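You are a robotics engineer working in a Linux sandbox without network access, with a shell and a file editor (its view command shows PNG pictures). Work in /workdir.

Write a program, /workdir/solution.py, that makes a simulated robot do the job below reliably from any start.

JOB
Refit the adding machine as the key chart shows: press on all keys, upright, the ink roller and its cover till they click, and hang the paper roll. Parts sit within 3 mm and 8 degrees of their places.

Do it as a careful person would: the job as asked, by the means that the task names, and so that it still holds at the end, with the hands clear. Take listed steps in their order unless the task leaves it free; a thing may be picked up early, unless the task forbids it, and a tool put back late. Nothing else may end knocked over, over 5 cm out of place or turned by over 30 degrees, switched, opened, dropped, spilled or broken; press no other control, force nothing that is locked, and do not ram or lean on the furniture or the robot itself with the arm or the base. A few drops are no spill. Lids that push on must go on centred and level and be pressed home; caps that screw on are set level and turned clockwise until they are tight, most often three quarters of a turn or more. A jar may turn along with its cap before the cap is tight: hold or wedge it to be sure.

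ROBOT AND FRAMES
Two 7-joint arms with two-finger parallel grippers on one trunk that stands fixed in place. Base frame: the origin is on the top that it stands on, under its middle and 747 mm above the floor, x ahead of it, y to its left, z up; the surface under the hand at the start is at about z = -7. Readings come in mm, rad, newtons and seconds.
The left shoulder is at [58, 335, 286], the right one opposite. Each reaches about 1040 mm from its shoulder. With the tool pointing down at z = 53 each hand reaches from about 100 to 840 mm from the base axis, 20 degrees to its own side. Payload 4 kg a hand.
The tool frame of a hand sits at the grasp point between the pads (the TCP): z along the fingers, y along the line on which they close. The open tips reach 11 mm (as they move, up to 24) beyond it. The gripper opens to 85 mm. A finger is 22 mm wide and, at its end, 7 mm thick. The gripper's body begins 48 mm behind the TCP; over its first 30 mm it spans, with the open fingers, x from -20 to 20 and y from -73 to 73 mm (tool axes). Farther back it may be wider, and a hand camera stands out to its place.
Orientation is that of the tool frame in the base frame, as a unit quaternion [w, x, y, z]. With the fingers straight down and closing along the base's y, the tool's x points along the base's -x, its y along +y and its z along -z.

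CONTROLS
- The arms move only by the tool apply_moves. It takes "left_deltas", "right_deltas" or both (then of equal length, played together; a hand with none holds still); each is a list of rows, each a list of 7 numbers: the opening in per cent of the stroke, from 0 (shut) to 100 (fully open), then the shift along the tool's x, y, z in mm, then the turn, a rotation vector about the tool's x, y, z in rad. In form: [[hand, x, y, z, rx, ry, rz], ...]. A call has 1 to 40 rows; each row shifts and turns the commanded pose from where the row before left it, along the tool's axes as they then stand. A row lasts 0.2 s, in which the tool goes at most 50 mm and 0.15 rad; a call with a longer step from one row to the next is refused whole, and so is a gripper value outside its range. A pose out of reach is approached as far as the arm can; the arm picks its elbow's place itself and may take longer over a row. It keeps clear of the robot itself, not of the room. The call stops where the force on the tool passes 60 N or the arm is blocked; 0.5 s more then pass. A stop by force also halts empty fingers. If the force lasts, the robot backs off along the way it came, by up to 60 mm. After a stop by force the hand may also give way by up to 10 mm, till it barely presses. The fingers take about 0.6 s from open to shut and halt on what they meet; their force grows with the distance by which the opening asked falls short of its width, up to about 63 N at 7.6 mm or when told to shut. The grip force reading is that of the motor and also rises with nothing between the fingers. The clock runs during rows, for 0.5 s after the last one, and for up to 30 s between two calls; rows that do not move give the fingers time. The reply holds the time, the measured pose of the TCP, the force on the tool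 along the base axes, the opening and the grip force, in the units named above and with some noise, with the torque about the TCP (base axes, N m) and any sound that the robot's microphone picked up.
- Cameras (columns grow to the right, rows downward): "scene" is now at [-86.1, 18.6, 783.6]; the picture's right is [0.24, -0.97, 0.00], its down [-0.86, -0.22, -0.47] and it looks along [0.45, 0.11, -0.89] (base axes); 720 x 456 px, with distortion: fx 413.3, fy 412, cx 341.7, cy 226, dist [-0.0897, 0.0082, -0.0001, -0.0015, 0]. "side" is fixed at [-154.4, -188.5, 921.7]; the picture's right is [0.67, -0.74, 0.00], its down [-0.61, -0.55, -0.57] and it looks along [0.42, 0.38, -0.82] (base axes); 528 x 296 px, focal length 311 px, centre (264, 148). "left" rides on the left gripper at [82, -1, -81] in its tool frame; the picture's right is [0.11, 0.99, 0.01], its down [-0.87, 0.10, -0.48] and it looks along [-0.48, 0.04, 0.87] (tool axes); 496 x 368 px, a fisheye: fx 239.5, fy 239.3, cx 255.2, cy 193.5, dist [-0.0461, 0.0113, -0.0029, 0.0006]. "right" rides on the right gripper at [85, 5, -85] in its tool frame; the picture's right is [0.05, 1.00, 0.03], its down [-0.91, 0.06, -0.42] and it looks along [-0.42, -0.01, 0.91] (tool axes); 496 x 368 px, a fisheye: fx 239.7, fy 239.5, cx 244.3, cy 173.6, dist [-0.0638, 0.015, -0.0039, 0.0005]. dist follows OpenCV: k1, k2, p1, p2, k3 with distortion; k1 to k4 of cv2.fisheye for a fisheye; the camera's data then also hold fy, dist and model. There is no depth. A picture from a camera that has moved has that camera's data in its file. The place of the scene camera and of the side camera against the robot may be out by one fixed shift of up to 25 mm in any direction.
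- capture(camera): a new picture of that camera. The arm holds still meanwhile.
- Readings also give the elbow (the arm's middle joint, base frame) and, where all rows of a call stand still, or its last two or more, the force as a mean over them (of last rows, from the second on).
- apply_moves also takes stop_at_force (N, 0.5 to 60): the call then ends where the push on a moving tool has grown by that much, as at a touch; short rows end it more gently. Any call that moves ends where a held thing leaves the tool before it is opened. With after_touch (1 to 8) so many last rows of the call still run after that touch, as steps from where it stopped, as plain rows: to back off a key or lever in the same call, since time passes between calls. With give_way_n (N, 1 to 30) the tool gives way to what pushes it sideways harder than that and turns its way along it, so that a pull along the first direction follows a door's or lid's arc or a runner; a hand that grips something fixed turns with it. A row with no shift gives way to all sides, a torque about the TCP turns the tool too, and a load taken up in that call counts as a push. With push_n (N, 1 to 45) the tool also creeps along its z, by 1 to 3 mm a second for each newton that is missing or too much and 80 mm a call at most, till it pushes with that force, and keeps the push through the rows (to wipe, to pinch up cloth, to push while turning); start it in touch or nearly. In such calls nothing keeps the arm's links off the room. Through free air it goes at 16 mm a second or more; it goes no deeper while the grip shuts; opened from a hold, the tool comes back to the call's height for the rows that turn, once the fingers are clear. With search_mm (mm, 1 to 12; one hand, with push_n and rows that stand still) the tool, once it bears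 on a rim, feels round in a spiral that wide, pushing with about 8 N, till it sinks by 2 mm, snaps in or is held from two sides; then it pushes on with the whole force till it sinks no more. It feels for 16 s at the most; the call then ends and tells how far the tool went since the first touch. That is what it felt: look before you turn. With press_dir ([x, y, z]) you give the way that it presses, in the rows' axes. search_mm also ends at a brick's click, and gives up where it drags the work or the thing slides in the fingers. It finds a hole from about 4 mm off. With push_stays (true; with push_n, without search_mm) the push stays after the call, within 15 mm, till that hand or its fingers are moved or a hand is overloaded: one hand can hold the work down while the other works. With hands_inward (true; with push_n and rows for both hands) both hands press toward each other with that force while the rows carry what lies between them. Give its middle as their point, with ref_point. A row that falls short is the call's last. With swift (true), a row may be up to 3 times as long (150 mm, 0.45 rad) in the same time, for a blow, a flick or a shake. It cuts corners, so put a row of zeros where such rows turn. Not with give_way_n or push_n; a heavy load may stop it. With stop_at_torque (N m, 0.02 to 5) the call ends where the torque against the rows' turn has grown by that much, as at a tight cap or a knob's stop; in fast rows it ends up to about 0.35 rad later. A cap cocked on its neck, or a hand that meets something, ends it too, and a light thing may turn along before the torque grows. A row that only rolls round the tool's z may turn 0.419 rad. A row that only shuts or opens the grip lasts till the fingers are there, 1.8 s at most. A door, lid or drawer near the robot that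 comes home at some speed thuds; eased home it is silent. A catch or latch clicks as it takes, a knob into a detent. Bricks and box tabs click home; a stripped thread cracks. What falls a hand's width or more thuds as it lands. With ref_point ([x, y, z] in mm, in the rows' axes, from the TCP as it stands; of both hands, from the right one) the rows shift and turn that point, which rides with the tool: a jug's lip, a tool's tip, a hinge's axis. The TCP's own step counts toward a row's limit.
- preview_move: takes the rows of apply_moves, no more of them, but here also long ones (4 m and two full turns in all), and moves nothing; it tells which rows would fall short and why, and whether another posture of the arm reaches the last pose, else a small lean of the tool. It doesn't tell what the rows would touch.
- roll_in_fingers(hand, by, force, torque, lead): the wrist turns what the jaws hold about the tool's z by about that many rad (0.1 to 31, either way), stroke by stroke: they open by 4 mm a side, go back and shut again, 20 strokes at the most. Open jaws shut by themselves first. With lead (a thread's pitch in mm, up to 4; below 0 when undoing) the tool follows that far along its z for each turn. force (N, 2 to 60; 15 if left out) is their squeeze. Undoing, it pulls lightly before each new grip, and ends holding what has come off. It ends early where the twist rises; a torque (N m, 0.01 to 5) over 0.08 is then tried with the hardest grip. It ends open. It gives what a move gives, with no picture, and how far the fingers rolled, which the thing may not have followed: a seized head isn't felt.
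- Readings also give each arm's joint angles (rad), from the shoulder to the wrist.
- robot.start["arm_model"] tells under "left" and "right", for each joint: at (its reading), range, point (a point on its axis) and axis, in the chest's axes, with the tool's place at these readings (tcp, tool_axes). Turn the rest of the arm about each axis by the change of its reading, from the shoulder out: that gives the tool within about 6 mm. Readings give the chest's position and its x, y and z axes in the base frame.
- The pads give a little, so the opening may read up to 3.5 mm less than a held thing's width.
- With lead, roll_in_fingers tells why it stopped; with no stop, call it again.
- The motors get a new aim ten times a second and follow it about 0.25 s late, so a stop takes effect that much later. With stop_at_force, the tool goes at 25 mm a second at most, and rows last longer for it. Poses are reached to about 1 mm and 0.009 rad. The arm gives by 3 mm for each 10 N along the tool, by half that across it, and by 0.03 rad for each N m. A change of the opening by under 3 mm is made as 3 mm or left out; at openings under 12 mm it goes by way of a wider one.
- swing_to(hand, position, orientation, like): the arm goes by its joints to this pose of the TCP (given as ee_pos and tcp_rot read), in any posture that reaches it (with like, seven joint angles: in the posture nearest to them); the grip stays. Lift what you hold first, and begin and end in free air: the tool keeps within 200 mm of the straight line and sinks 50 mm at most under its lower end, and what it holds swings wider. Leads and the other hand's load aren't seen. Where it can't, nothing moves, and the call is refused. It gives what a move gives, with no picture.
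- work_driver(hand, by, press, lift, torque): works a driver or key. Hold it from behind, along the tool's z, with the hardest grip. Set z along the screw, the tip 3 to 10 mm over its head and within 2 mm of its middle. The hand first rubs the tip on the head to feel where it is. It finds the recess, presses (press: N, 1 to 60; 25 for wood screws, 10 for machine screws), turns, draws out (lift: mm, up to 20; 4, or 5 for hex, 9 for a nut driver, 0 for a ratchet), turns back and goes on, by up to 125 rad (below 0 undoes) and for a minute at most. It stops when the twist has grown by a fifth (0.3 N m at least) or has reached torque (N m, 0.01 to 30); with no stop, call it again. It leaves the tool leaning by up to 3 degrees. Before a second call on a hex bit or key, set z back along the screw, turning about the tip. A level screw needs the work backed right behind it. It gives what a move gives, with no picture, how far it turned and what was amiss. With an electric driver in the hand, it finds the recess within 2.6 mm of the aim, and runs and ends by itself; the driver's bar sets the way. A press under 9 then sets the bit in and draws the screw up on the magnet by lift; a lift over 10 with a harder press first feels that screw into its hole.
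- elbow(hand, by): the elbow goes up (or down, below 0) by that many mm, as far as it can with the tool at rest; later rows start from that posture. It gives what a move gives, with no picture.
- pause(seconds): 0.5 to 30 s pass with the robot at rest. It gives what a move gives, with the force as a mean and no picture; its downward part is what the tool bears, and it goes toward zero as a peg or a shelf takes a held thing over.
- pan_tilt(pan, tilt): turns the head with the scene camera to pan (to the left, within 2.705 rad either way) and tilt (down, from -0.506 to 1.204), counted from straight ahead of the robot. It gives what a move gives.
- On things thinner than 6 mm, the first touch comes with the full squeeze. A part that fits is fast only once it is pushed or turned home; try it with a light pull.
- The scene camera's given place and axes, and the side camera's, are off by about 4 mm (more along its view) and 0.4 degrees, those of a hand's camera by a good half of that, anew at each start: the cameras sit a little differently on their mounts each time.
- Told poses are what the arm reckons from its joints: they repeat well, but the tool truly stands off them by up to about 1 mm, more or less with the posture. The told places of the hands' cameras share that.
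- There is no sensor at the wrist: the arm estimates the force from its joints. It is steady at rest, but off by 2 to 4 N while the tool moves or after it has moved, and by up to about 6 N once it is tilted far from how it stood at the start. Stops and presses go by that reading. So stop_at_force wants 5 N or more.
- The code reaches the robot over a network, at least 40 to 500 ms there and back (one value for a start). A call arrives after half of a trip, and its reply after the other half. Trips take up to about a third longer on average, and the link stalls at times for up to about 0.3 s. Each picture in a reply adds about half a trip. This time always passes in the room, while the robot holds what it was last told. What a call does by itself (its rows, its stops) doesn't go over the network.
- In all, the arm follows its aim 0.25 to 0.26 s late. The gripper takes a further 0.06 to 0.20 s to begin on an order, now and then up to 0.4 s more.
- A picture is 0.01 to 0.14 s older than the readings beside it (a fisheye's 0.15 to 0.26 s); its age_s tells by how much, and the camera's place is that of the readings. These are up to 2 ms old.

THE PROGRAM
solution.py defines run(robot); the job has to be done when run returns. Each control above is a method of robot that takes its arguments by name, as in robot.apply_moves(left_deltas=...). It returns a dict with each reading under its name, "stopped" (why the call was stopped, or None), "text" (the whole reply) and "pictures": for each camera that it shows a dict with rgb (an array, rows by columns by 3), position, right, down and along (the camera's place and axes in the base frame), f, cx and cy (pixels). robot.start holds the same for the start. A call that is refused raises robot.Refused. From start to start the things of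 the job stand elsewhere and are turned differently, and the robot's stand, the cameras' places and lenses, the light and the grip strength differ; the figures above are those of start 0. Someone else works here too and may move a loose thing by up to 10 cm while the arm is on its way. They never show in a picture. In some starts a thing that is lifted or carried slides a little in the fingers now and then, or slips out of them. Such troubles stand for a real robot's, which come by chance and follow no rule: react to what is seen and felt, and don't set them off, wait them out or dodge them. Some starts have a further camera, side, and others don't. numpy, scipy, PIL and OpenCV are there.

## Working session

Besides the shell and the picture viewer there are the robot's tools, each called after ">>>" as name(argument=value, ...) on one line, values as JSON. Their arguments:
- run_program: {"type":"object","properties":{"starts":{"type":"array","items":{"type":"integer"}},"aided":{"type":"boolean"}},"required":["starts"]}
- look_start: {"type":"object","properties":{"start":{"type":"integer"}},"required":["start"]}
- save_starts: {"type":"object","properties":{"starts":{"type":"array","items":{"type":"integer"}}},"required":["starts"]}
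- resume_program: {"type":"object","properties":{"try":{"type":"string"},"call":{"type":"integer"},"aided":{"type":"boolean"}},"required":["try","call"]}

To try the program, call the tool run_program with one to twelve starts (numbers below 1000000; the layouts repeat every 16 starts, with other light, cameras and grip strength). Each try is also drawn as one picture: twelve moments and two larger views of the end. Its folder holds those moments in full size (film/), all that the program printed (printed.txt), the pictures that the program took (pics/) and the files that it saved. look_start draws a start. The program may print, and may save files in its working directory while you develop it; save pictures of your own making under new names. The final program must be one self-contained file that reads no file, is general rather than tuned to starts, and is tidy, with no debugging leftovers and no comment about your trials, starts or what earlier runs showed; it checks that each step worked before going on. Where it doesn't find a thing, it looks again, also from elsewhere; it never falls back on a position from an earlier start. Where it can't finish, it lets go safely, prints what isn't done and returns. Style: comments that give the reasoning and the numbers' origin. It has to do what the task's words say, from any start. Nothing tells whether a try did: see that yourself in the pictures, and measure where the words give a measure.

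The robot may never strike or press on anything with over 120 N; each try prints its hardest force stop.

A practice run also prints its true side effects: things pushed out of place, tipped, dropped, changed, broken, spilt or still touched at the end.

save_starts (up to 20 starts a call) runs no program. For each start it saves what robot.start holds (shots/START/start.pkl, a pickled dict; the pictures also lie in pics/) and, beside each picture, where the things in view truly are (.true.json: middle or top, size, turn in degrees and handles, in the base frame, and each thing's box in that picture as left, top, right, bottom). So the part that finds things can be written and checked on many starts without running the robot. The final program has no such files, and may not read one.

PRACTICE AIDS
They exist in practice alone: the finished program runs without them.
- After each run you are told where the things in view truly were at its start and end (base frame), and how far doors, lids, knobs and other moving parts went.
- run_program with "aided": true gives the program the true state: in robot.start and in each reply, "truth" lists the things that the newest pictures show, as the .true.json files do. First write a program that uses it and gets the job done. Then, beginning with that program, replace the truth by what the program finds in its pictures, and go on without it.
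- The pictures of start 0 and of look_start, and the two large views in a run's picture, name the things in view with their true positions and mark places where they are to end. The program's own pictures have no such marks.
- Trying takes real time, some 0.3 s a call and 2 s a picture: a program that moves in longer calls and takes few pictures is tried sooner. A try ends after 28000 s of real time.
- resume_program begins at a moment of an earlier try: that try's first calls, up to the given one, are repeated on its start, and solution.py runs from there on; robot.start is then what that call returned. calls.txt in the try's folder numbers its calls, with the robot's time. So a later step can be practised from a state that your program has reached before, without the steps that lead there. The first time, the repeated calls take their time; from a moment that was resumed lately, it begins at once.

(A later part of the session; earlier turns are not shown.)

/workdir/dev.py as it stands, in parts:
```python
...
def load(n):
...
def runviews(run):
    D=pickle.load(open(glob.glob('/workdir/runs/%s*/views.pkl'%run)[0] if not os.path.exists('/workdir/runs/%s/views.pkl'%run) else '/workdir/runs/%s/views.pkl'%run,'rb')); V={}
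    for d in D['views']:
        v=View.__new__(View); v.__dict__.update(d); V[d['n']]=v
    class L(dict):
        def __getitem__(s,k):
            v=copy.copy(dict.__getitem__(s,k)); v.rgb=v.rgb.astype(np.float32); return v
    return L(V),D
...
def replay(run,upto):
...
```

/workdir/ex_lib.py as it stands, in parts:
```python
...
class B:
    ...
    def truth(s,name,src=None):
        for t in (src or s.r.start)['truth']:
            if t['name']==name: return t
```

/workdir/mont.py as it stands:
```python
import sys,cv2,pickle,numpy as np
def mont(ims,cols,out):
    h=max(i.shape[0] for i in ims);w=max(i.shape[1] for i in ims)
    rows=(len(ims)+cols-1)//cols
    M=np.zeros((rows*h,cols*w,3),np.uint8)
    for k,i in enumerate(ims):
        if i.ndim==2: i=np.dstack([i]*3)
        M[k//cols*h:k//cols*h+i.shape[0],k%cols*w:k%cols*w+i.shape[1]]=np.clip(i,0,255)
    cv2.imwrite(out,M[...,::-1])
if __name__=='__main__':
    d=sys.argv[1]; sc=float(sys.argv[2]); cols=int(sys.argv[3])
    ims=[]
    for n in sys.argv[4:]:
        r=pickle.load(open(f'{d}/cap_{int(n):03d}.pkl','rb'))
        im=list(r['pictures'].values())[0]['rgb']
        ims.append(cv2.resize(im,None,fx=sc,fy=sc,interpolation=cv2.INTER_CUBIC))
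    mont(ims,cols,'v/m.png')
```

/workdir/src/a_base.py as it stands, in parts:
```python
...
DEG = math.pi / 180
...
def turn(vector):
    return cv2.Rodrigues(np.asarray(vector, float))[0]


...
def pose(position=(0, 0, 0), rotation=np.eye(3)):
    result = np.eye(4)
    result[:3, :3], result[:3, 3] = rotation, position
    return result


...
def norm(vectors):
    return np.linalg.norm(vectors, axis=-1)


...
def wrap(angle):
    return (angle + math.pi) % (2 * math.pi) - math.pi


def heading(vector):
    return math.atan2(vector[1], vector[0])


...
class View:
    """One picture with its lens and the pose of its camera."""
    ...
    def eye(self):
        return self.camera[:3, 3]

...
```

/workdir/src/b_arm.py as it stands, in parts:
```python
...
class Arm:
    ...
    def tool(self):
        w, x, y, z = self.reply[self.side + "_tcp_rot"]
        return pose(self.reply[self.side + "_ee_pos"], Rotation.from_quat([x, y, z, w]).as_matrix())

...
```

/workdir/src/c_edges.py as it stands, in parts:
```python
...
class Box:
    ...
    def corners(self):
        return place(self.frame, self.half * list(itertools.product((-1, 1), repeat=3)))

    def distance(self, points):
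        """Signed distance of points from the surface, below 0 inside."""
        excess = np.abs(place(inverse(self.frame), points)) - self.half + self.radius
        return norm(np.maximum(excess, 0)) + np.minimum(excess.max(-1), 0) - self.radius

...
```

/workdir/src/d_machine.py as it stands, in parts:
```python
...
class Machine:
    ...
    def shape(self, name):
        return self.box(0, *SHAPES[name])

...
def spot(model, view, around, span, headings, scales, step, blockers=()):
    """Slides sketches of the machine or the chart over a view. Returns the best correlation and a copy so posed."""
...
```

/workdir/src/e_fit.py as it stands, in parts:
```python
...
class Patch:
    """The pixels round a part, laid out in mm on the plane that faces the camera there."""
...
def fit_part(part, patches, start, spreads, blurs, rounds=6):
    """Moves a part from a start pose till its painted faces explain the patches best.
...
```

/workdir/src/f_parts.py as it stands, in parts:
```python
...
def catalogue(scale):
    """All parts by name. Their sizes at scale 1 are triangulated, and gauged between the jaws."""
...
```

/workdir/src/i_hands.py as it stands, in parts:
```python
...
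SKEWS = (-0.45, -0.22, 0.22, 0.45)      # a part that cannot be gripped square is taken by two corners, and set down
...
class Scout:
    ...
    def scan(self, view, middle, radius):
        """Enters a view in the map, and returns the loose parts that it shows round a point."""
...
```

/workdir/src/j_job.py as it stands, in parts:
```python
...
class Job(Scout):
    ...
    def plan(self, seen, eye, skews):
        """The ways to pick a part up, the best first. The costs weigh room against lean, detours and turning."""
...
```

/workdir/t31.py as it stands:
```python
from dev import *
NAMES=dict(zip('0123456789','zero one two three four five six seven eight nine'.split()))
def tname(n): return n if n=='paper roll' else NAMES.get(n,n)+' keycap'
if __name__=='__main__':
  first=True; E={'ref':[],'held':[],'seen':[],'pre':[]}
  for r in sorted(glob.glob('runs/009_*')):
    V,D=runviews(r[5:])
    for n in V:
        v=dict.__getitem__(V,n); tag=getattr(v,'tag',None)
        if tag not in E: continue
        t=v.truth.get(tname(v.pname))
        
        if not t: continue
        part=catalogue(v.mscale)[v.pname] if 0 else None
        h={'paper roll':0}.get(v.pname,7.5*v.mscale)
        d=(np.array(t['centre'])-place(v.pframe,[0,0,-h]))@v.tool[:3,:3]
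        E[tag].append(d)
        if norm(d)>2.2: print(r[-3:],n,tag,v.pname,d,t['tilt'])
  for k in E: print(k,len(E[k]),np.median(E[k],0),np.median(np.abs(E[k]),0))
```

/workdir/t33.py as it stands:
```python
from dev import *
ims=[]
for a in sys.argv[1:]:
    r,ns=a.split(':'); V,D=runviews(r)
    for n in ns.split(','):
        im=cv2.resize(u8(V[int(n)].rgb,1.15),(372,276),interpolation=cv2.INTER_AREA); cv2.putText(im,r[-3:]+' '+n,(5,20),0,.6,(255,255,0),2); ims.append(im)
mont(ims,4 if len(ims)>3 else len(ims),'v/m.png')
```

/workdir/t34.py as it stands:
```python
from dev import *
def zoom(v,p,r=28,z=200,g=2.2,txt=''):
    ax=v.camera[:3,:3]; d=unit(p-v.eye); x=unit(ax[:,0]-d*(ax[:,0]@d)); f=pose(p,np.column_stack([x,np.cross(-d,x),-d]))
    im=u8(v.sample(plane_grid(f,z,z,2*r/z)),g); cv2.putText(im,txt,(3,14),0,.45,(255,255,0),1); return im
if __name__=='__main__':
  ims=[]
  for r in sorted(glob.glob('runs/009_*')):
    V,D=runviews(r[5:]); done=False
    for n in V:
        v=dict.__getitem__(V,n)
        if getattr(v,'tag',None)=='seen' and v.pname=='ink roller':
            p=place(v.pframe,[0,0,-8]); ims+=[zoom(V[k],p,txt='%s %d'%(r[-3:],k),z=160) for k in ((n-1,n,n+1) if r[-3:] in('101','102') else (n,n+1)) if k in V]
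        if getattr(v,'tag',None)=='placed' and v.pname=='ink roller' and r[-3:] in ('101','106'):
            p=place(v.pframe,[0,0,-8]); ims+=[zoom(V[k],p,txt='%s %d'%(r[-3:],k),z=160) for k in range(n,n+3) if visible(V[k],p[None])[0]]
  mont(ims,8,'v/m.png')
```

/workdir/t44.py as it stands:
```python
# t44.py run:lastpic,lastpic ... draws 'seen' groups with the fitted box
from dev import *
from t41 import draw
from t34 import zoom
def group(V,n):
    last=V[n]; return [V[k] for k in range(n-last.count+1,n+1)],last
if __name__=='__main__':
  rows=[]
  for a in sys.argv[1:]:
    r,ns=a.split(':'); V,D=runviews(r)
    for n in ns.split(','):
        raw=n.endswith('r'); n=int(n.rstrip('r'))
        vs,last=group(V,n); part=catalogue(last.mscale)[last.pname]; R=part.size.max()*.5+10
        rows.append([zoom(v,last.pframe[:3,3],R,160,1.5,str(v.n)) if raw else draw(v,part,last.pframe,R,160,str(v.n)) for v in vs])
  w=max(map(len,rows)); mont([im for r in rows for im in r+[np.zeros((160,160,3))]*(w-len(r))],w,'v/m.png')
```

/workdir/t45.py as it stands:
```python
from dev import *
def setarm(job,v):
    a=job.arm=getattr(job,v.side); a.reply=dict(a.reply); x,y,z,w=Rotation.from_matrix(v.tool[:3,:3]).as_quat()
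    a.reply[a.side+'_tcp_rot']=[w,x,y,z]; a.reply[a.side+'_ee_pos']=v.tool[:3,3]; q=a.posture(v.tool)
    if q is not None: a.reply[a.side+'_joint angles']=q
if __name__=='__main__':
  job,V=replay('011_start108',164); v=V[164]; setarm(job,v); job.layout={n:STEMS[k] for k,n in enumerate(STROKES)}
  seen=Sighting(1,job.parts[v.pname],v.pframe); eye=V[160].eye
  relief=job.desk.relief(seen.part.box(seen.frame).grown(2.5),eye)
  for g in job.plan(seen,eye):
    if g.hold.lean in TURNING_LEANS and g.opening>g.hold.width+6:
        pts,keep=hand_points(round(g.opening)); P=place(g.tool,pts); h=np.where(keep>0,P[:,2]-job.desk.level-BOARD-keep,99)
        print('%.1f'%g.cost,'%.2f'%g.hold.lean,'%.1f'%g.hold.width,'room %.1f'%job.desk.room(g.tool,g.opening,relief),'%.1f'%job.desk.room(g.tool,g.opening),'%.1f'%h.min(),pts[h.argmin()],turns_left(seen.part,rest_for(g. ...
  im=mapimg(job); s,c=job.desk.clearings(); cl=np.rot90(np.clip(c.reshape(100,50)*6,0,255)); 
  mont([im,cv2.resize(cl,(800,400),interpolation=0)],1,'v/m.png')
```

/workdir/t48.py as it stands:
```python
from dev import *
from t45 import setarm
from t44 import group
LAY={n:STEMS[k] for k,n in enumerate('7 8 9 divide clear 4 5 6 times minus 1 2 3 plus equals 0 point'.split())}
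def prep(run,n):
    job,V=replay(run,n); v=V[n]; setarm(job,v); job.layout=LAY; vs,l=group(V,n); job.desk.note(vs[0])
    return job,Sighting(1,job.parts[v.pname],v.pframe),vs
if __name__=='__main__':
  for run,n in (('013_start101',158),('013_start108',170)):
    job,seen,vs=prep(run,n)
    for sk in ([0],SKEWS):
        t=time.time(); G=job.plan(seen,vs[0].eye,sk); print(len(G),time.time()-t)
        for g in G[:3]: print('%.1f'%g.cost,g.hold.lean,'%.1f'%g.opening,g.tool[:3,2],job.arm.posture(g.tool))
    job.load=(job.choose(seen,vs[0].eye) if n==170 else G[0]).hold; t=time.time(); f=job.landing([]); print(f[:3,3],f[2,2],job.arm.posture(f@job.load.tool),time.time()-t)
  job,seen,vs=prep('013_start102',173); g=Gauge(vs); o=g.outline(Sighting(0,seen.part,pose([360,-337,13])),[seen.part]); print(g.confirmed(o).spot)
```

```bash
cd /workdir; L=runs/014_start101/log.txt; awk '($1>=1660 && $1<=1690)||($1>=2545 && $1<=2575)||($1>=2715 && $1<=2765)||($1>=3640 && $1<=3720)' $L | grep -v "ways\|track" | cut -c1-190; grep -E "DROP|seen 8|seen 0" $L | cut -c1-120 | head -30
```

```text
1663 c805 p165   there 0.66 0.00 [0. 0. 0.] True
1675 c812 p165   gap 19.10 19.31 32.00 [-0.15  0.69  0.65]
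1679 c814 p165    HEARD thud
1679 c814 p165    STOP stopped in row 7 (right hand): the held thing left the tool; the commanded pose is now the measured one
1679 c814 p165 SETBACK stopped in row 7 (right hand): the held thing left the tool; the commanded pose is now the measured one [226.8 -30.7 137.7] 13.30 
1682 c816 p166   new [('8', 0.47, 195, -43, 10)]
2557 c1271 p258   there 0.43 0.00 [1. 0. 0.] True
2562 c1274 p258   gap 15.10 15.25 29.40 [-0.1  -0.07 -0.21]
2566 c1276 p258    HEARD thud
2566 c1276 p258    STOP stopped in row 7 (right hand): the held thing left the tool; the commanded pose is now the measured one
2566 c1276 p258 SETBACK stopped in row 7 (right hand): the held thing left the tool; the commanded pose is now the measured one [317.6 -79.  146.4] 9.30 
2569 c1278 p259   new [('2', 0.81, 461, 12, 9), ('8', 0.47, 446, -11, 9)]
2723 c1342 p272 seen 3 0.94 0.92 [348.17   3.98   7.61] -78.58 tilt 0.00
2723 c1342 p272 grasp 0.81 19.31 28.31 lean 0 [ -0.85 434.98  31.93   0.    -0.    -0.52]
2732 c1346 p273   there 0.72 0.00 [-1.  1.  0.] True
2739 c1350 p273   gap 19.10 19.31 32.40 [0.16 0.1  0.23]
2744 c1353 p274   hold 0.04 [-3.    2.25  0.1 ] True
2747 c1355 p275   hold 0.06 [ 0.  -1.5  0.1] True
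2754 c1359 p275    STOP stopped in row 3 (left hand): the force on the tool passed its limit at 65 N (the readings are from after the stop); the commanded pose is now the measured one
2754 c1359 p275 SETBACK stopped in row 3 (left hand): the force on the tool passed its limit at 65 N (the readings are from after the stop); the commanded pose is now the measured one [221.8
3641 c1801 p353 seen 8 0.92 0.93 [102.21 398.85   6.64] 177.11 tilt 0.00
3641 c1802 p353    preview left hand would fall short: row 27 (row 27: the arm would meet the robot's body; short by 61.0 mm and 0.052 rad; no clear posture reaches the last pose from here)
3641 c1803 p353 grasp 20.63 19.31 34.79 lean -0.60 [ 0.96 89.11 31.74  0.32  0.51 -0.56]
3657 c1809 p354   there 0.92 0.00 [-2.  0.  0.] True
3663 c1812 p354   gap 23.20 19.31 46.10 [-0.05 -0.1   0.09]
3666 c1814 p354 SETBACK the fingers did not close on the 8 [121.1 406.5  47.9] 28.70 
3673 c1818 p355   new [('8', 0.85, 102, 402, 10)]
3681 c1821 p356 SETBACK the 6 is not where it was seen [-33.1 435.9 104. ] 84.70 
3685 c1822 p356    STOP stopped in row 10 (left hand): the arm was blocked; the commanded pose is now the measured one
3685 c1822 p356 SETBACK stopped in row 10 (left hand): the arm was blocked; the commanded pose is now the measured one [ 70.4 540.4 138.4] 84.70 
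3686 c1823 p356    STOP stopped in row 3 (left hand): the arm was blocked; the commanded pose is now the measured one
3686 c1823 p356 SETBACK stopped in row 3 (left hand): the arm was blocked; the commanded pose is now the measured one [ 80.6 541.2 137.9] 84.70 
3688 c1824 p356    STOP stopped in row 3 (left hand): the arm was blocked; the commanded pose is now the measured one
3688 c1824 p356 SETBACK stopped in row 3 (left hand): the arm was blocked; the commanded pose is now the measured one [ 90.2 541.8 138.3] 84.70 
3691 c1825 p356    STOP stopped in row 3 (left hand): the arm was blocked; the commanded pose is now the measured one
3691 c1825 p356 SETBACK stopped in row 3 (left hand): the arm was blocked; the commanded pose is now the measured one [ 99.  529.9 137.6] 84.70 
3702 c1829 p356    swing [-1.676, -0.138, -1.0, 1.843, -0.119, 1.377, 1.004] [-0.215, 0.075, 0.093, 1.806, -0.003, 1.264, 0.806] None
3710 c1833 p357 SETBACK the 6 is not where it was seen [ 191.8 -296.7  108. ] 85.30 
3719 c1837 p358 SETBACK the 0 is not where it was seen [273.4 144.2  92.3] 85.30 
408 c183 p45 DROP minus [394.6 307.2 137.8] [-184.41  124.72  139.64]
750 c356 p74 DROP 9 [329.8 288.6 137.1] [-166.24   58.99  139.24]
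1001 c467 p104 seen 0 0.94 0.95 [383.77 385.88  15.  ] 83.49 tilt 0.00
1107 c521 p112 seen 8 0.91 0.91 [105.35 397.45   6.9 ] 166.82 tilt 0.00
1223 c581 p120 seen 8 0.90 0.88 [104.61 398.19   7.01] 168.12 tilt 0.00
1524 c737 p151 seen 0 0.93 0.96 [362.75 -31.84   7.06] 83.42 tilt 0.00
1552 c749 p152 DROP 0 [246.8 120.2 138.1] [  0.83 -24.39 140.28]
3548 c1751 p345 seen 8 0.93 0.95 [103.87 398.77   6.89] 170.69 tilt 0.00
3595 c1776 p349 seen 8 0.89 0.94 [102.92 398.78   6.6 ] 174.34 tilt 0.00
3641 c1801 p353 seen 8 0.92 0.93 [102.21 398.85   6.64] 177.11 tilt 0.00
3847 c1892 p380 seen 8 0.86 0.93 [100.8  399.61   6.88] -178.73 tilt 0.00
3859 c1899 p382 seen 8 0.89 0.90 [100.87 399.52   7.02] -178.26 tilt 0.00
3908 c1927 p386 seen 8 0.88 0.93 [ 99.53 399.64   6.48] -175.68 tilt 0.00
3959 c1954 p390 seen 8 0.89 0.93 [ 98.98 399.2    6.21] -173.83 tilt 0.00
4003 c1978 p394 seen 8 0.90 0.94 [ 96.31 398.25   6.19] -162.14 tilt 0.00
4376 c2144 p430 seen 8 0.50 0.86 [192.57 143.87  39.82] 101.76 tilt 123.67
4424 c2163 p435 seen 8 0.50 0.81 [193.93 143.9   40.06] -166.89 tilt 119.84
4513 c2203 p442 seen 0 0.50 1.00 [183.42 141.72  37.85] -1.49 tilt 179.58
4604 c2241 p449 seen 8 0.48 0.64 [331.6  -77.89  36.6 ] -111.38 tilt 0.00
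4674 c2266 p457 seen 0 0.45 0.52 [ 503.08 -174.35   22.11] 88.52 tilt 110.00
4704 c2279 p462 seen 8 0.49 0.72 [332.65 -77.9   36.71] 67.76 tilt 0.00
4880 c2346 p485 seen 8 0.87 0.93 [ 94.51 397.81   7.02] -154.21 tilt 0.00
4892 c2353 p487 seen 8 0.90 0.91 [ 95.   398.01   8.  ] -153.91 tilt 0.00
4940 c2379 p491 seen 8 0.95 0.93 [345.09 337.51  14.81] -129.22 tilt 0.00
5037 c2426 p500 seen 0 0.32 0.55 [504.21 191.04  34.2 ] 88.52 tilt 76.09
5115 c2457 p509 seen 0 0.43 0.51 [331.51 -76.92  31.2 ] -97.11 tilt 90.00
5287 c2526 p536 seen 0 0.32 0.52 [504.76 200.53  46.65] -19.30 tilt 90.00
```

```bash
cd /workdir && L=runs/014_start101/log.txt; awk '($1>=1100 && $1<=1135)||($1>=1552 && $1<=1760)||($1>=4350 && $1<=4560)' $L | grep -v "track\|hold \|press\|HEARD" | cut -c1-150
```

```text
1107 c521 p112 seen 8 0.91 0.91 [105.35 397.45   6.9 ] 166.82 tilt 0.00
1107 c522 p112    preview left hand would fall short: row 12 (row 12: the arm would meet the robot's body; short by 20.0 mm and 0.0 rad; no clear post
1107 c523 p112    preview left hand would fall short: row 16 (row 16: the arm would meet the robot's body; short by 53.0 mm and 0.0 rad; no clear post
1107 c524 p112 grasp 8.95 19.31 34.79 lean -0.72 [ 0.89 90.13 31.32  0.45  0.56 -0.67]
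1118 c528 p113   there 0.57 0.00 [-2.  0.  0.] True
1130 c535 p113   gap 23.50 19.31 45.10 [-0.08 -0.38 -0.3 ]
1133 c537 p113 SETBACK the fingers did not close on the 8 [128.8 403.4  46. ] 28.10 
1552 c749 p152 DROP 0 [246.8 120.2 138.1] [  0.83 -24.39 140.28]
1558 c753 p153 SETBACK the 0 slipped out [194.6 159.3 138. ] 13.30 
1563 c757 p154   new []
1571 c759 p155   new []
1586 c765 p156   new []
1596 c770 p158 seen 5 0.94 0.96 [187.67 -15.97   7.15] -68.16 tilt 0.00
1596 c770 p158 grasp 0.76 19.31 28.31 lean 0 [  1.19 339.04  31.81   0.     0.     0.77]
1605 c774 p159   there 0.71 0.00 [0. 0. 0.] True
1611 c777 p159   gap 19.10 19.31 27.00 [-0.41 -0.13  0.01]
1629 c788 p161   landed 5 True [1.65 1.82 7.49] [0.4 0.7 0.5] 0 19.10
1629 c788 p161 SETBACK the 5 did not go onto its seat [247.5 147.6  73.1] 19.10 
1645 c795 p162 set down 5 True [-0.32  0.15 -0.26] [123.   129.     5.23] 0
1655 c801 p164 seen 6 0.95 0.96 [217.87 -63.     7.5 ] 70.78 tilt 0.00
1655 c801 p164 grasp 0.79 19.31 28.31 lean 0 [  1.04 310.22  31.95  -0.    -0.    -1.37]
1663 c805 p165   there 0.66 0.00 [0. 0. 0.] True
1675 c812 p165   gap 19.10 19.31 32.00 [-0.15  0.69  0.65]
1679 c814 p165    STOP stopped in row 7 (right hand): the held thing left the tool; the commanded pose is now the measured one
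1679 c814 p165 SETBACK stopped in row 7 (right hand): the held thing left the tool; the commanded pose is now the measured one [226.8 -30.7 137.7] 13.
1682 c816 p166   new [('8', 0.47, 195, -43, 10)]
1714 c831 p171   ways [(0.41, '2', -0.5, 0.9, -0.1), (0.03, '6', -0.5, 0.9, -0.1), (-0.24, '6', 0.5, -0.9, 0.1), (-0.4, '8', 0.5, -0.9, 0.1)]
1742 c838 p173   ways 7 [(1.55, '6', -0.5, 0.9, -0.0), (0.8, '8', -0.5, 0.9, -0.0), (0.06, '6', 0.5, -0.9, 0.0), (-0.3, '6', 0.5, -0.9, 0.0)]
1742 c838 p173   confirmed 0.54 [1.   0.78 0.82 0.57 0.62 0.4  0.78]
1742 c838 p173 seen 6 0.47 0.80 [196.68 -43.44   9.58] -149.89 tilt 90.00
1742 c838 p173 SETBACK the 8 did not show in all views [219.3 -55.2  73.8] 85.30 
1751 c841 p174   new [('8', 0.47, 195, -44, 10)]
4376 c2144 p430   ways [(1.98, '8', 0.8, 0.3, -0.5), (1.98, '8', 0.8, 0.3, -0.5), (0.04, '8', -0.8, -0.3, 0.5), (-0.2, '8', -0.8, -0.3, 0.5)]
4376 c2144 p430   confirmed 0.43 [1. 1. 1. 1. 1.]
4376 c2144 p430 seen 8 0.50 0.86 [192.57 143.87  39.82] 101.76 tilt 123.67
4376 c2144 p430 SETBACK there is no room yet to grip the 8 [148.3 119.3 107.7] 85.30 
4424 c2163 p435   ways [(1.12, '8', 0.9, 0.3, -0.4), (1.12, '8', 0.9, 0.3, -0.4), (0.11, '8', -0.9, -0.3, 0.4), (-0.25, '8', -0.9, -0.3, 0.4)]
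4424 c2163 p435   confirmed 0.40 [1. 1. 1. 1. 1.]
4424 c2163 p435 seen 8 0.50 0.81 [193.93 143.9   40.06] -166.89 tilt 119.84
4424 c2164 p435 grasp 15.53 19.31 33.02 lean -0.61 [  1.31 499.02  66.45  -0.16   0.22   1.65]
4456 c2172 p436   there 0.48 0.14 [4. 1. 0.] True
4468 c2179 p436   gap 13.60 19.31 0.10 [ 0.1  -0.65  0.3 ]
4472 c2181 p436 SETBACK the fingers did not close on the 8 [188.7 155.9  84.7] 24.90 
4479 c2186 p437   new [('0', 0.5, 183, 143, 45)]
4513 c2203 p442   ways [(2.68, '0', 0.0, -0.0, -1.0), (-0.15, '0', -0.0, 0.0, 1.0), (-0.97, '0', 0.0, 1.0, -0.0), (-0.98, '0', -0.0, -1.0, 0.0)]
4513 c2203 p442   confirmed 0.66 [1. 1. 1. 1. 1.]
4513 c2203 p442 seen 0 0.50 1.00 [183.42 141.72  37.85] -1.49 tilt 179.58
4513 c2204 p442 grasp 8.64 19.31 28.31 lean 0.96 [  1.39 480.66  53.05  -0.96  -0.15  -1.41]
4540 c2211 p443   there 0.79 0.00 [0. 0. 0.] True
4546 c2214 p443   gap 19.70 19.31 32.30 [0.25 0.11 0.1 ]
```

```bash
cd /workdir && python t33.py 014_start101:154,155,156 014_start105:70,71,72 014_start106:65,66 && cp v/m.png v/a.png && python t44.py 014_start101:430,442,449,457 014_start105:148r 2>&1 | tail -1; L=runs/014_start101/log.txt; awk '($1>=4546 && $1<=4720)' $L | grep -v "track\|hold \|press\|HEARD" | cut -c1-150
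```

```text
AttributeError: 'View' object has no attribute 'count'
4546 c2214 p443   gap 19.70 19.31 32.30 [0.25 0.11 0.1 ]
4567 c2224 p444 set down 0 True [-0.04  0.47 -0.13] [331.   -79.    20.13] 1
4604 c2241 p449   ways [(-0.49, '8', -0.0, -0.0, 1.0), (-0.49, '8', -0.0, -0.0, 1.0), (-0.51, '8', 0.0, 0.0, -1.0), (-0.51, '8', 0.0, 0.0, -1.0)]
4604 c2241 p449   confirmed 0.32 [1.   0.75 0.57 0.58 0.58]
4604 c2241 p449 seen 8 0.48 0.64 [331.6  -77.89  36.6 ] -111.38 tilt 0.00
4604 c2241 p449 SETBACK the 8 did not show in all views [280.7 -79.   72.7] 85.30 
4620 c2245 p450   new [('8', 0.64, 414, -178, 9), ('8', 0.5, 341, -81, 10), ('paper roll', 0.47, 423, -208, 10)]
4628 c2249 p451 SETBACK the 8 is not where it was seen [231.  164.3  70.5] 85.30 
4663 c2264 p456   ways [(-0.4, '0', 0.9, -0.1, -0.3), (-0.44, '0', -0.9, 0.1, 0.3), (-0.48, '0', 0.3, -0.1, 0.9), (-0.52, '0', -0.3, 0.1, -0.9)]
4674 c2266 p457   ways 6 [(-0.15, '0', 0.9, -0.0, -0.3), (-0.21, '0', -0.9, 0.0, 0.3), (-0.44, '0', -0.3, 0.1, -0.9), (-0.46, '0', 0.3, -0.1, 0.9)]
4674 c2266 p457   confirmed 0.26 [0.68 0.9  0.86 0.92 0.99 0.98]
4674 c2266 p457 seen 0 0.45 0.52 [ 503.08 -174.35   22.11] 88.52 tilt 110.00
4674 c2266 p457 SETBACK the 8 did not show in all views [ 486.  -195.3  112.9] 85.30 
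4704 c2279 p462   ways [(-0.48, '8', -0.1, 0.0, 1.0), (-0.48, '8', -0.1, 0.0, 1.0), (-0.52, '8', 0.1, -0.0, -1.0), (-0.52, '8', 0.1, -0.0, -1.0)]
4704 c2279 p462   confirmed 0.36 [0.98 0.75 0.52 0.59 0.65]
4704 c2279 p462 seen 8 0.49 0.72 [332.65 -77.9   36.71] 67.76 tilt 0.00
4704 c2279 p462 SETBACK the 8 did not show in all views [283.4 -73.9  72.2] 85.30 
```

View /workdir/v/a.png

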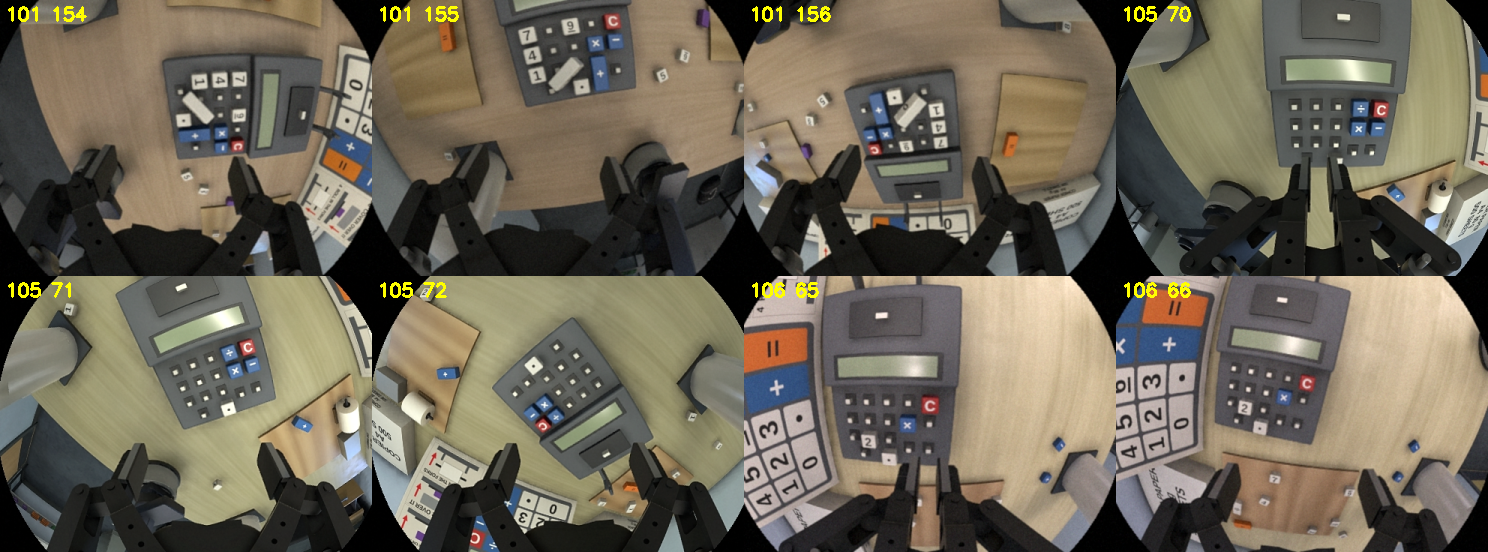

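```bash
cd /workdir && cat > t51.py <<'E'
from dev import *
from t45 import setarm
for a in sys.argv[1:]:
    run,ns=a.split(':')
    for n in map(int,ns.split(',')):
        job,V=replay(run,n); v=V[n]; setarm(job,v)
        mid=v.eye+v.camera[:3,2]*(job.desk.level-v.eye[2])/v.camera[2,2]
        F=job.scan(v,v.tool[:3,3],190)
        print(run,n,v.tool[:3,3],[(s.part.name,round(float(s.score),2),*s.spot.round().astype(int).tolist()) for s in F])
E
python t51.py 014_start101:154,155 014_start105:71,72 014_start106:66,67; for r in 101:1590 105:610 106:490; do awk -v t=${r#*:} '$1>=t-12 && $1<=t+25' runs/014_start${r%:*}/log.txt | cut -c1-140|head -6; done; grep survey runs/014_start101/log.txt | sed -n 2p | cut -c1-900; cat src/d_machine.py | head -75
```

```text
014_start101 154 [191.72 144.44 170.42] [('5', 0.93, 187, -11, 9), ('0', 0.5, 216, 136, 45), ('cover', 0.47, 351, 66, 45), ('cover', 0.47, 354, 183, 45), ('cover', 0.36, 204, 66, 45)]
014_start101 155 [180.42 163.78 170.44] [('equals', 0.95, 314, 298, 9), ('5', 0.94, 188, -13, 9), ('0', 0.5, 214, 139, 45), ('cover', 0.39, 210, 63, 45)]
014_start105 71 [210.87 112.66 168.77] [('cover', 0.47, 261, 218, 38), ('cover', 0.43, 279, 67, 38), ('cover', 0.32, 231, 122, 38)]
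014_start105 72 [231.77 134.06 168.8 ] [('cover', 0.47, 267, 66, 38), ('cover', 0.41, 176, 88, 38), ('cover', 0.41, 218, 240, 38)]
014_start106 66 [378.06 231.61 168.98] [('7', 0.9, 397, 368, 6), ('9', 0.89, 255, 373, 6)]
014_start106 67 [387.13 229.96 169.38] [('7', 0.92, 397, 368, 6)]
1586 c765 p156   new []
1596 c770 p158 seen 5 0.94 0.96 [187.67 -15.97   7.15] -68.16 tilt 0.00
1596 c770 p158 grasp 0.76 19.31 28.31 lean 0 [  1.19 339.04  31.81   0.     0.     0.77]
1605 c774 p159   there 0.71 0.00 [0. 0. 0.] True
1611 c777 p159   gap 19.10 19.31 27.00 [-0.41 -0.13  0.01]
1615 c780 p160   hold 0.00 [0. 0. 0.] True
604 c342 p73   new []
613 c344 p73    swing [0.3, 0.075, 0.009, 1.808, -0.005, 1.26, -1.648] [-0.354, -0.096, 0.136, 1.876, 0.012, 1.356, 0.787] None
623 c351 p75 seen 2 0.77 0.86 [ 222.62 -169.86    9.99] 105.70 tilt 28.36
623 c352 p75 grasp 2.48 18.89 27.89 lean 0 [ -1.28 526.05  26.24   0.49   0.02  -0.02]
479 c295 p67   new []
489 c298 p68   new []
499 c303 p70 seen 8 0.97 0.95 [200.27 538.41   6.27] -41.21 tilt 0.00
499 c303 p70 grasp 0.91 18.02 27.02 lean 0 [  0.98 251.25  27.15   0.     0.    -0.13]
509 c308 p71   there 0.66 0.00 [-1.  0.  0.] True
512 c311 p71   gap 18.10 18.02 39.60 [-0.07  0.1  -0.25]
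200 c77 p28 survey [('divide', 0.98, 288, -228, 10), ('plus', 0.97, 213, -158, 10), ('clear', 0.97, 419, 429, 10), ('minus', 0.96, 292, 337, 10), ('times', 0.96, 334, 423, 10), ('2', 0.96, 151, -252, 10), ('4', 0.95, 204, 457, 10), ('point', 0.95, 373, 246, 10), ('3', 0.95, 250, -264, 10), ('1', 0.94, 235, 425, 10), ('paper roll', 0.93, 408, -204, 27), ('9', 0.93, 285, 438, 10), ('7', 0.92, 289, 389, 10), ('equals', 0.92, 316, 297, 10), ('0', 0.92, 384, 388, 10), ('5', 0.92, 230, 373, 10), ('ink roller', 0.9, 283, -118, 11), ('8', 0.9, 106, 399, 10), ('6', 0.88, 117, 273, 10), ('cover', 0.88, 351, -327, 17), ('0', 0.5, 389, 189, 45), ('cover', 0.47, 232, 71, 45), ('point', 0.44, 493, 224, 10), ('cover', 0.4, 217, 131, 45), ('cover', 0.4, 328, 170, 45), ('cover', 0.37, 335, 54, 45)]


# ----------------------------------------------------------------------------
# The adding machine
# ----------------------------------------------------------------------------
# Its shape at scale 1, triangulated with the hand cameras. The frame lies on the table under the
# middle stem of the top row, x to the user's right and y toward the display. The machine and all
# its parts share one scale, which is measured along with the pose.
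PITCH = 25.0
STEM_TOP = 40.3
# Column and row of each stem; the long keys span two cells.
STEMS = [(c, r) for r in range(3) for c in range(5) if r < 2 or c < 3] + [(3, 2.5), (4, 2.5), (0.5, 3), (2, 3)]
# Boxes as: y of the middle, height of the top, size, rounding.
SHAPES = {
    "deck": (17.0, 29.0, (159.7, 223.7, 29.0), 3.0),
    "hump": (77.5, 45.1, (159.7, 114.8, 45.1), 3.0),
    "display": (43.0, 47.3, (112.2, 22.3, 1.0), 0.0),
    "plinth": (96.0, 51.4, (78.0, 42.0, 6.3), 0.0),
    "peg": (96.0, 60.4, (12.1, 6.1, 9.0), 0.0),
    "forks": (160.2, 82.0, (72.0, 28.0, 50.0), 0.0),
}


class Machine:
    """Where the machine stands, how large it is, and which parts are on it."""
    MIDDLE, EXTENT = Z * STEM_TOP, 280     # of the area that a sketch of it covers

    def __init__(self, frame=np.eye(4), scale=1.0):
        self.frame, self.scale = frame, scale
        self.fitted = {}        # part: its pose in the machine's frame

    def box(self, x, y, top, size, radius=0.0):
        middle = self.scale * np.array([x, y, top - size[2] / 2])
        return Box(self.frame @ pose(middle), self.scale * np.array(size), self.scale * radius)

    def shape(self, name):
        return self.box(0, *SHAPES[name])

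    def part_boxes(self):
        return [part.box(self.frame @ seat) for part, seat in self.fitted.items()]

    def stems(self):
        return [self.box((column - 2) * PITCH, -row * PITCH, STEM_TOP, (6.0, 6.0, 10.0)) for column, row in STEMS]

    def shades(self):
        """The boxes that make up the machine, from the bottom up, with the grey levels that they show."""
        body = [(self.shape(name), level) for name, level in
                (("deck", 65), ("hump", 65), ("display", 130), ("plinth", 45), ("peg", 150))]
        plates = [(self.box((c - 2) * PITCH, -r * PITCH, 31.0, (13.0, 13.0, 2.0)), 40) for c, r in STEMS]
        stems = [(self.box((c - 2) * PITCH, -r * PITCH, STEM_TOP, (6.0, 6.0, 2.0)), 170) for c, r in STEMS]
        return body + plates + stems + [(box, 150) for box in self.part_boxes()]

    def edges(self, view, reach, blockers=()):
        """The machine's edges in a view: the pale stems, peg and display, and the dark body against the table."""
        deck, hump = self.shape("deck"), self.shape("hump")
        pale = [stem.rim(view.eye, 3) for stem in self.stems()]
        pale += [self.shape("display").rim(view.eye, 6), self.shape("peg").rim(view.eye, 3)]
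        points, normals = (np.vstack(both) for both in zip(*pale))
        blockers = [*blockers, *(box.grown(1) for box in self.part_boxes())]
        seen = visible(view, points, [hump, *blockers])
        shapes = [(points[seen], normals[seen], BRIGHTER, 12)]
        for body in (deck, hump):
            points, normals = body.outline(view.eye, 6, foot=False)
            seen = visible(view, points + 2 * normals, [deck, hump, *blockers])
            seen &= visible(view, points - 2 * normals, blockers)
            shapes.append((points[seen], normals[seen], DARKER, 10))
        return Edges(view, self.frame, self.scale, shapes, reach)

    def tints(self, views):
        """The hues that a camera gives to the white stems, and the warmth above theirs from which a thing is wood."""
        stems = np.array([stem.frame[:3, 3] + Z * stem.half[2] for stem in self.stems()])
        desk = place(self.frame, self.scale * np.array([[x, y, 0] for x in (-105, 105) for y in range(-120, 130, 5)]))
        body = [self.shape("deck"), self.shape("hump")]
        white, wood = (np.vstack([hues(view.sample(points[None])[0])[visible(view, points, body)] for view in views])
                       for points in (stems, desk))
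```

```bash
cd /workdir && cat > t52.py <<'E'
from t48 import *
for a in sys.argv[1:]:
    run,n=a.split(':'); job,seen,vs=prep(run,int(n)); print(run,n,seen.part.name,seen.spot,job.arm.side,'machine dist',job.machine.shape('deck').distance(seen.spot),job.machine.shape('forks').distance(seen.spot))
    for arm in job.arms:
      job.arm=arm
      for sk in ([0],SKEWS):
        G=job.plan(seen,vs[0].eye,sk); print(' ',arm.side,len(sk),[('%.1f'%g.cost,g.hold.lean,'%.1f'%g.opening) for g in G[:4]])
E
python t52.py 014_start108:150 014_start108:193 014_start105:112; python t33.py 014_start108:149,192,200 014_start105:111
```

```text
014_start108 150 minus [138.13  98.38  -1.22] right machine dist 74.2208278607341 42.478098594703354
  left 1 [('148.7', -0.45, '26.6'), ('154.8', -0.25, '26.6'), ('208.5', -0.6, '26.6'), ('345.1', -0.72, '26.6')]
  left 4 [('68.3', 0.25, '32.5'), ('68.9', -0.25, '32.5'), ('68.9', -0.25, '32.5'), ('69.1', -0.25, '30.0')]
  right 1 [('16.9', 0.72, '26.6'), ('17.1', 0, '26.6'), ('17.1', -0.72, '26.6'), ('33.9', 0.6, '26.6')]
  right 4 [('5.8', 0, '32.5'), ('6.4', 0, '32.5'), ('6.7', 0, '32.5'), ('7.6', 0, '30.0')]
014_start108 193 5 [173.89  47.92  -1.44] left machine dist 19.682228800105833 49.26232414938762
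  left 1 [('55.1', 0, '22.6'), ('55.8', 0, '22.6'), ('56.7', -0.45, '22.6'), ('56.9', -0.25, '22.6')]
  left 4 [('43.2', 0, '28.5'), ('56.2', -0.25, '28.5'), ('56.5', -0.45, '32.5'), ('56.6', 0, '32.5')]
  right 1 [('55.5', 0, '22.6'), ('60.3', -0.25, '22.6'), ('112.7', 0, '22.6'), ('121.5', 0.72, '26.6')]
  right 4 [('43.4', 0, '28.5'), ('56.3', 0.45, '32.5'), ('56.9', -0.45, '32.5'), ('57.1', 0, '32.5')]
014_start105 112 1 [135.1  358.75   2.09] left machine dist 105.3731581825588 138.466551471316
  left 1 [('13.5', -0.6, '27.9'), ('61.5', -0.72, '27.9')]
  left 4 [('13.5', -0.6, '31.5'), ('13.5', -0.6, '31.5'), ('13.5', -0.6, '34.2'), ('13.5', -0.6, '34.2')]
  right 1 [('160.0', 0, '27.9'), ('305.7', 0.6, '27.9'), ('306.3', -0.6, '27.9'), ('529.9', 0.45, '27.9')]
  right 4 [('7.6', -0.25, '34.2'), ('40.1', 0.72, '31.5'), ('51.0', 0.72, '34.2'), ('88.4', 0.6, '31.5')]
```

View /workdir/v/m.png

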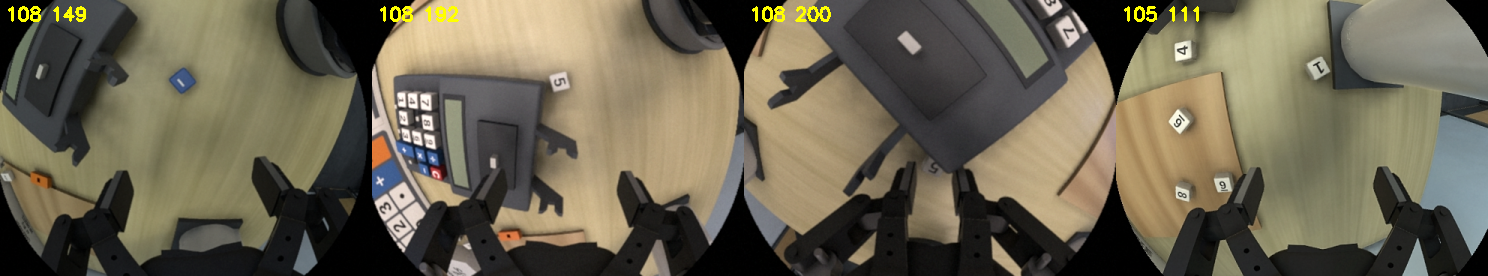

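```bash
cd /workdir && cat > t53.py <<'E'
# collect seen groups of sign keys with the true quarter
from dev import *
from t31 import tname
from t44 import group
out=[]
for run in sorted(glob.glob('runs/01[1345]_*')):
    V,D=runviews(run[5:])
    for n in V:
        v=dict.__getitem__(V,n)
        if getattr(v,'tag',None)=='seen' and v.pframe[2,2]>0.9 and v.pname in('times','plus','divide','minus','8'):
            t=v.truth.get(tname(v.pname))
            if t is None or norm(np.array(t['centre'])-v.pframe[:3,3])>6: continue
            e=wrap(t['yaw']*DEG-heading(v.pframe[:3,0])); q=round(e/(math.pi/2))
            vs=[dict.__getitem__(V,k).__dict__ for k in range(n-v.count+1,n+1)]
            more=[dict.__getitem__(V,k).__dict__ for k in range(n+1,n+4) if k in V and getattr(dict.__getitem__(V,k),'tag',None) in('pre','held')]
            out.append(dict(run=run[5:],n=n,name=v.pname,scale=v.mscale,q=q,frame=v.pframe@pose(rotation=turn(Z*q*math.pi/2)),views=vs,more=more))
pickle.dump(out,open('signs.pkl','wb')); print(collections.Counter(o['name'] for o in out))
E
python t53.py; cat > t54.py <<'E'
from dev import *
def mk(d):
    v=View.__new__(View); v.__dict__.update(d); v.rgb=v.rgb.astype(np.float32); return v
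G=pickle.load(open('signs.pkl','rb'))
if __name__=='__main__':
  for g in G:
    if g['name']!=sys.argv[1]: continue
    part=catalogue(g['scale'])[g['name']]; vs=[mk(d) for d in g['views']]
    qs=[0,2] if g['name']=='plus' else range(4)
    fr=[g['frame']@pose(rotation=turn(Z*q*math.pi/2)) for q in qs]
    def ev(views,sp):
        P=[Patch(v,part.corners(g['frame']),3) for v in views]
        r=np.array([fit_part(part,P,f,sp,(0,),5)[1] for f in fr]); return (100*(r[1:]-r[0])).round(1)
    print(g['run'][1:3],g['run'][9:],g['n'],g['q'],'joint',ev(vs,(5,5,8,.3,.3,.2)),'flat',ev(vs,(5,5,8,0,0,.2)),'each',*[ev([v],(5,5,0,0,0,.2)) for v in vs[:2]])
E
python t54.py times
```

```text
Counter({'8': 53, 'minus': 29, 'times': 28, 'divide': 22, 'plus': 16})
11 101 49 0 joint [ 8.9 13.9  4.8] flat [ 8.2 15.3  6.9] each [ 9.3 16.   8.7] [ 9.3 15.4  8.3]
11 102 133 0 joint [0.9 8.9 9.8] flat [ 5.6 12.3 10.5] each [13.9 18.6 16.2] [-1.4  8.7  7.8]
11 102 137 0 joint [10.3 11.9  8.4] flat [13.  16.2 14. ] each [15.2 19.7 17.4] [ 9.5 12.1 10.3]
11 108 55 0 joint [ 7.1 11.3  7.3] flat [ 7.9 12.9  9.8] each [15.4 20.  15.8] [ 7.6 11.8  9.2]
11 108 59 0 joint [11.  16.4 16.2] flat [11.8 15.7 15. ] each [13.3 17.4 16.6] [10.8 14.7 13.8]
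11 108 63 0 joint [12.  17.9 12.1] flat [11.5 16.3 11.5] each [13.  18.1 11.7] [ 9.6 14.4 10.8]
11 99 45 0 joint [14.6 17.3  9.2] flat [14.6 19.1 13.9] each [15.4 21.4 16. ] [15.2 15.7 12.9]
11 99 49 0 joint [ 5.5 14.7  7. ] flat [ 6.1 14.7  6.3] each [ 8.5 15.6  9.2] [ 6.  14.5  7. ]
13 101 49 0 joint [11.1 15.3  6.3] flat [10.  16.4  7.9] each [10.  16.8  8.2] [10.8 15.9  9.5]
13 102 128 0 joint [ 0.5 12.5 10.8] flat [ 6.3 15.3 10.4] each [13.5 21.  15.5] [ 2.2 12.1  9. ]
13 102 132 0 joint [0.7 5.9 6.5] flat [ 3.1 12.1  7.9] each [ 9.4 19.8 12.2] [4.3 8.7 6.4]
13 108 36 0 joint [ 4.4 17.3  5.3] flat [ 8.3 16.9  8.7] each [11.7 16.6 11.1] [ 7.6 17.1  7.3]
13 108 40 0 joint [ 9.7 15.1  4.9] flat [ 8.5 14.   6. ] each [15.8 21.3 14. ] [ 7.3 16.4  8.4]
13 99 39 0 joint [ 5.6 13.9  8.9] flat [ 6.5 14.7  9.1] each [10.1 19.7 10.8] [ 5.8 11.1  6.7]
13 99 43 0 joint [ 8.8 13.8  7.4] flat [ 8.9 14.3  9. ] each [10.8 17.7 10.8] [ 5.  11.7  6.6]
14 101 51 0 joint [11.9 16.6 15.1] flat [12.8 16.4 15.1] each [14.8 20.4 15.9] [10.4 12.8 14.6]
14 103 45 0 joint [ 5.3 16.5 19.2] flat [12.9 19.1 19.2] each [15.6 21.8 18. ] [10.9 17.4 20.1]
14 103 49 -1 joint [-1.7  7.8  8.4] flat [ 1.9 12.9  8.8] each [ 7.3 19.3 10.3] [ 3.5 12.4  9.7]
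14 105 54 0 joint [ 7.2 13.8 11.8] flat [ 9.2 13.5 11. ] each [12.6 19.  14.9] [5.2 8.2 7.4]
14 105 58 0 joint [ 7.5 14.9  8. ] flat [ 3.8 11.8  4.9] each [ 3.3 12.6  5.1] [ 4.7 10.7  5.3]
14 106 45 0 joint [ 7.1 13.2 10.4] flat [ 8.6 13.3 10.4] each [10.4 15.6  9.2] [ 6.4 12.6 11.2]
14 106 49 0 joint [12.2 14.6  6.7] flat [12.6 15.4 10.7] each [14.1 18.3 13.2] [13.1 16.7 11.5]
14 106 53 0 joint [ 9.8 13.8  8.4] flat [ 7.5 12.2  7.9] each [ 9.  16.8  9.9] [ 7.  11.6  8.3]
14 107 102 0 joint [ 1.1 11.1 10.4] flat [ 8.3 14.4 11.5] each [11.  19.  14.8] [ 6.  10.3  9.2]
14 107 106 0 joint [ 2.8 15.9 12.3] flat [13.8 17.5 16.3] each [17.4 21.  17.3] [10.8 14.3 16.1]
14 108 31 0 joint [ 6.2 17.3  6.6] flat [ 9.4 17.   9.1] each [13.8 17.3 11.8] [ 7.2 16.4  7.7]
14 108 35 0 joint [ 9.9 17.3 12.9] flat [10.7 16.5 12.7] each [13.6 19.9 14.3] [ 8.3 14.3 10.8]
14 108 43 -1 joint [5.6 8.7 3.7] flat [4.5 8.5 3.9] each [24.6 28.9 19.3] [1.3 8.3 7.8]
```

```bash
cd /workdir && (python t54.py divide > /tmp/d.txt & python t54.py plus > /tmp/p.txt; wait); cat /tmp/d.txt | cut -c1-150 | awk 'NR>14'; cut -c1-100 /tmp/p.txt; python t54.py 8 | sed 's/[][]/ /g' | awk '{printf "%s/%s/%s(%s) %s %s %s; ", $1,$2,$3,$4,$7,$15,$18}'
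```

```text
14 105 45 0 joint [6.4 9.3 7.7] flat [ 6.6  9.4 10. ] each [13.3 10.4 15. ] [0.3 9.  4.7]
14 105 49 0 joint [7.5 8.5 7.7] flat [ 8.6 10.1 10.3] each [12.2 12.8 14.5] [5.9 7.5 6.7]
14 106 86 0 joint [3.9 3.6 2. ] flat [6.3 7.4 6. ] each [13.3 12.8 12.1] [6.9 6.6 4.9]
14 106 90 0 joint [ 8.7 10.6  8.4] flat [ 8.  10.3  9.1] each [ 7.5 11.3  8.6] [ 7.5  9.9 10.5]
14 107 43 0 joint [8.6 9.6 5.6] flat [ 8.4 11.2  9.2] each [ 6.8 12.  10.1] [ 8.9 11.1  7.8]
14 107 47 0 joint [5.5 6.2 6.4] flat [ 6.6 10.8  8.6] each [ 8.8 14.3  9.9] [10.2 11.6 11.5]
14 108 127 -1 joint [-0.7 -0.7  5.7] flat [3.4 8.1 7.7] each [ 6.2 13.5 12.5] [2.  8.  7.6]
14 108 138 0 joint [ 8.1 10.2  7. ] flat [ 6.5 10.   6.9] each [ 6.1 10.5  7.8] [ 9.7 11.5 10.8]
11 101 35 0 joint [6.2] flat [6.1] each [7.1] [5.3]
11 102 128 0 joint [4.1] flat [3.7] each [7.5] [1.5]
11 108 133 0 joint [5.3] flat [5.5] each [6.] [5.9]
11 99 40 0 joint [5.1] flat [5.3] each [5.4] [4.4]
13 101 30 0 joint [5.8] flat [6.4] each [8.8] [4.1]
13 102 123 0 joint [3.8] flat [4.2] each [7.9] [2.2]
13 108 129 0 joint [5.6] flat [5.9] each [6.1] [6.]
13 99 48 0 joint [4.7] flat [4.8] each [5.6] [5.3]
14 101 30 0 joint [4.6] flat [6.2] each [8.4] [4.7]
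14 103 153 0 joint [5.] flat [6.2] each [8.4] [5.5]
14 105 173 0 joint [5.3] flat [6.2] each [6.8] [5.6]
14 106 154 0 joint [3.9] flat [4.8] each [6.7] [4.3]
14 106 204 0 joint [4.3] flat [5.2] each [6.3] [4.]
14 107 31 0 joint [3.5] flat [5.] each [6.6] [3.5]
14 107 186 0 joint [1.9] flat [4.1] each [6.2] [1.8]
14 108 159 0 joint [5.] flat [5.2] each [6.7] [6.5]
11/101/98(0) 3.5 4.8 2.7; 11/101/102(0) 3.7 4.2 4.; 11/102/72(0) 2. 4.2 1.; 11/102/76(0) 5.1 5.8 5.3; 11/108/31(0) 4.2 9.2 6.8; 11/108/35(0) 6. 6.3 6.1; 11/99/82(0) 5. 5. 6.; 11/99/86(0) 8.2 8.3 7.8; 13/101/84(0) 3.7 3.2 4.5; 13/101/109(0) 3.6 4.3 3.8; 13/101/154(0) 3.1 3.6 2.9; 13/101/156(0) 3.1 3.4 3.1; 13/101/158(0) 3.2 3.7 3.2; 13/101/182(0) 3. 3.6 2.8; 13/101/184(0) 2.9 3.9 2.7; 13/101/186(0) 3.2 4.3 2.3; 13/101/188(0) 3.1 4.4 2.6; 13/101/190(0) 2.9 3.4 3.1; 13/101/215(0) 4.3 4.3 4.7; 13/101/217(0) 3.9 4.7 3.9; 13/101/219(0) 3.8 4.4 3.6; 13/101/221(0) 5.1 5.7 4.7; 13/101/223(0) 4.3 5.1 3.5; 13/101/247(0) 5. 5.8 4.4; 13/101/249(0) 4. 4.8 3.8; 13/101/251(0) 4.2 4.8 3.9; 13/101/253(0) 3.1 4.4 4.2; 13/101/255(0) 4.1 5.4 3.1; 13/102/114(0) 4. 4.1 4.1; 13/102/118(0) 4. 4.9 2.8; 13/108/63(0) 6.6 11.2 5.1; 13/108/67(0) 7.8 10.2 7.; 13/99/76(0) 5.9 6.6 4.9; 13/99/80(0) 6.1 7.1 5.1; 14/101/112(0) 2.4 4.9 3.6; 14/101/120(0) 2.6 4.4 3.2; 14/101/345(0) 3.8 5.9 3.; 14/101/349(0) 3.4 4.5 3.3; 14/101/353(0) 4.1 4.9 4.3; 14/101/380(0) 3.7 4.2 4.3; 14/101/382(0) 2.3 3. 2.2; 14/101/386(0) 3.6 4.4 3.7; 14/101/390(0) 2.6 4.6 4.4; 14/101/394(0) 4.8 5.3 4.4; 14/101/485(0) 2.7 3. 3.1; 14/101/487(0) 2. 2.2 2.2; 14/101/491(0) 6.2 7.2 6.1; 14/103/105(0) 6.9 7.3 6.8; 14/105/143(0) 6.6 8. 5.; 14/106/70(0) 4.6 7.3 5.1; 14/107/195(0) 6.8 8.8 5.6; 14/108/67(0) 5. 10.4 4.5; 14/108/71(0) 8.5 12.2 7.3; 
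```

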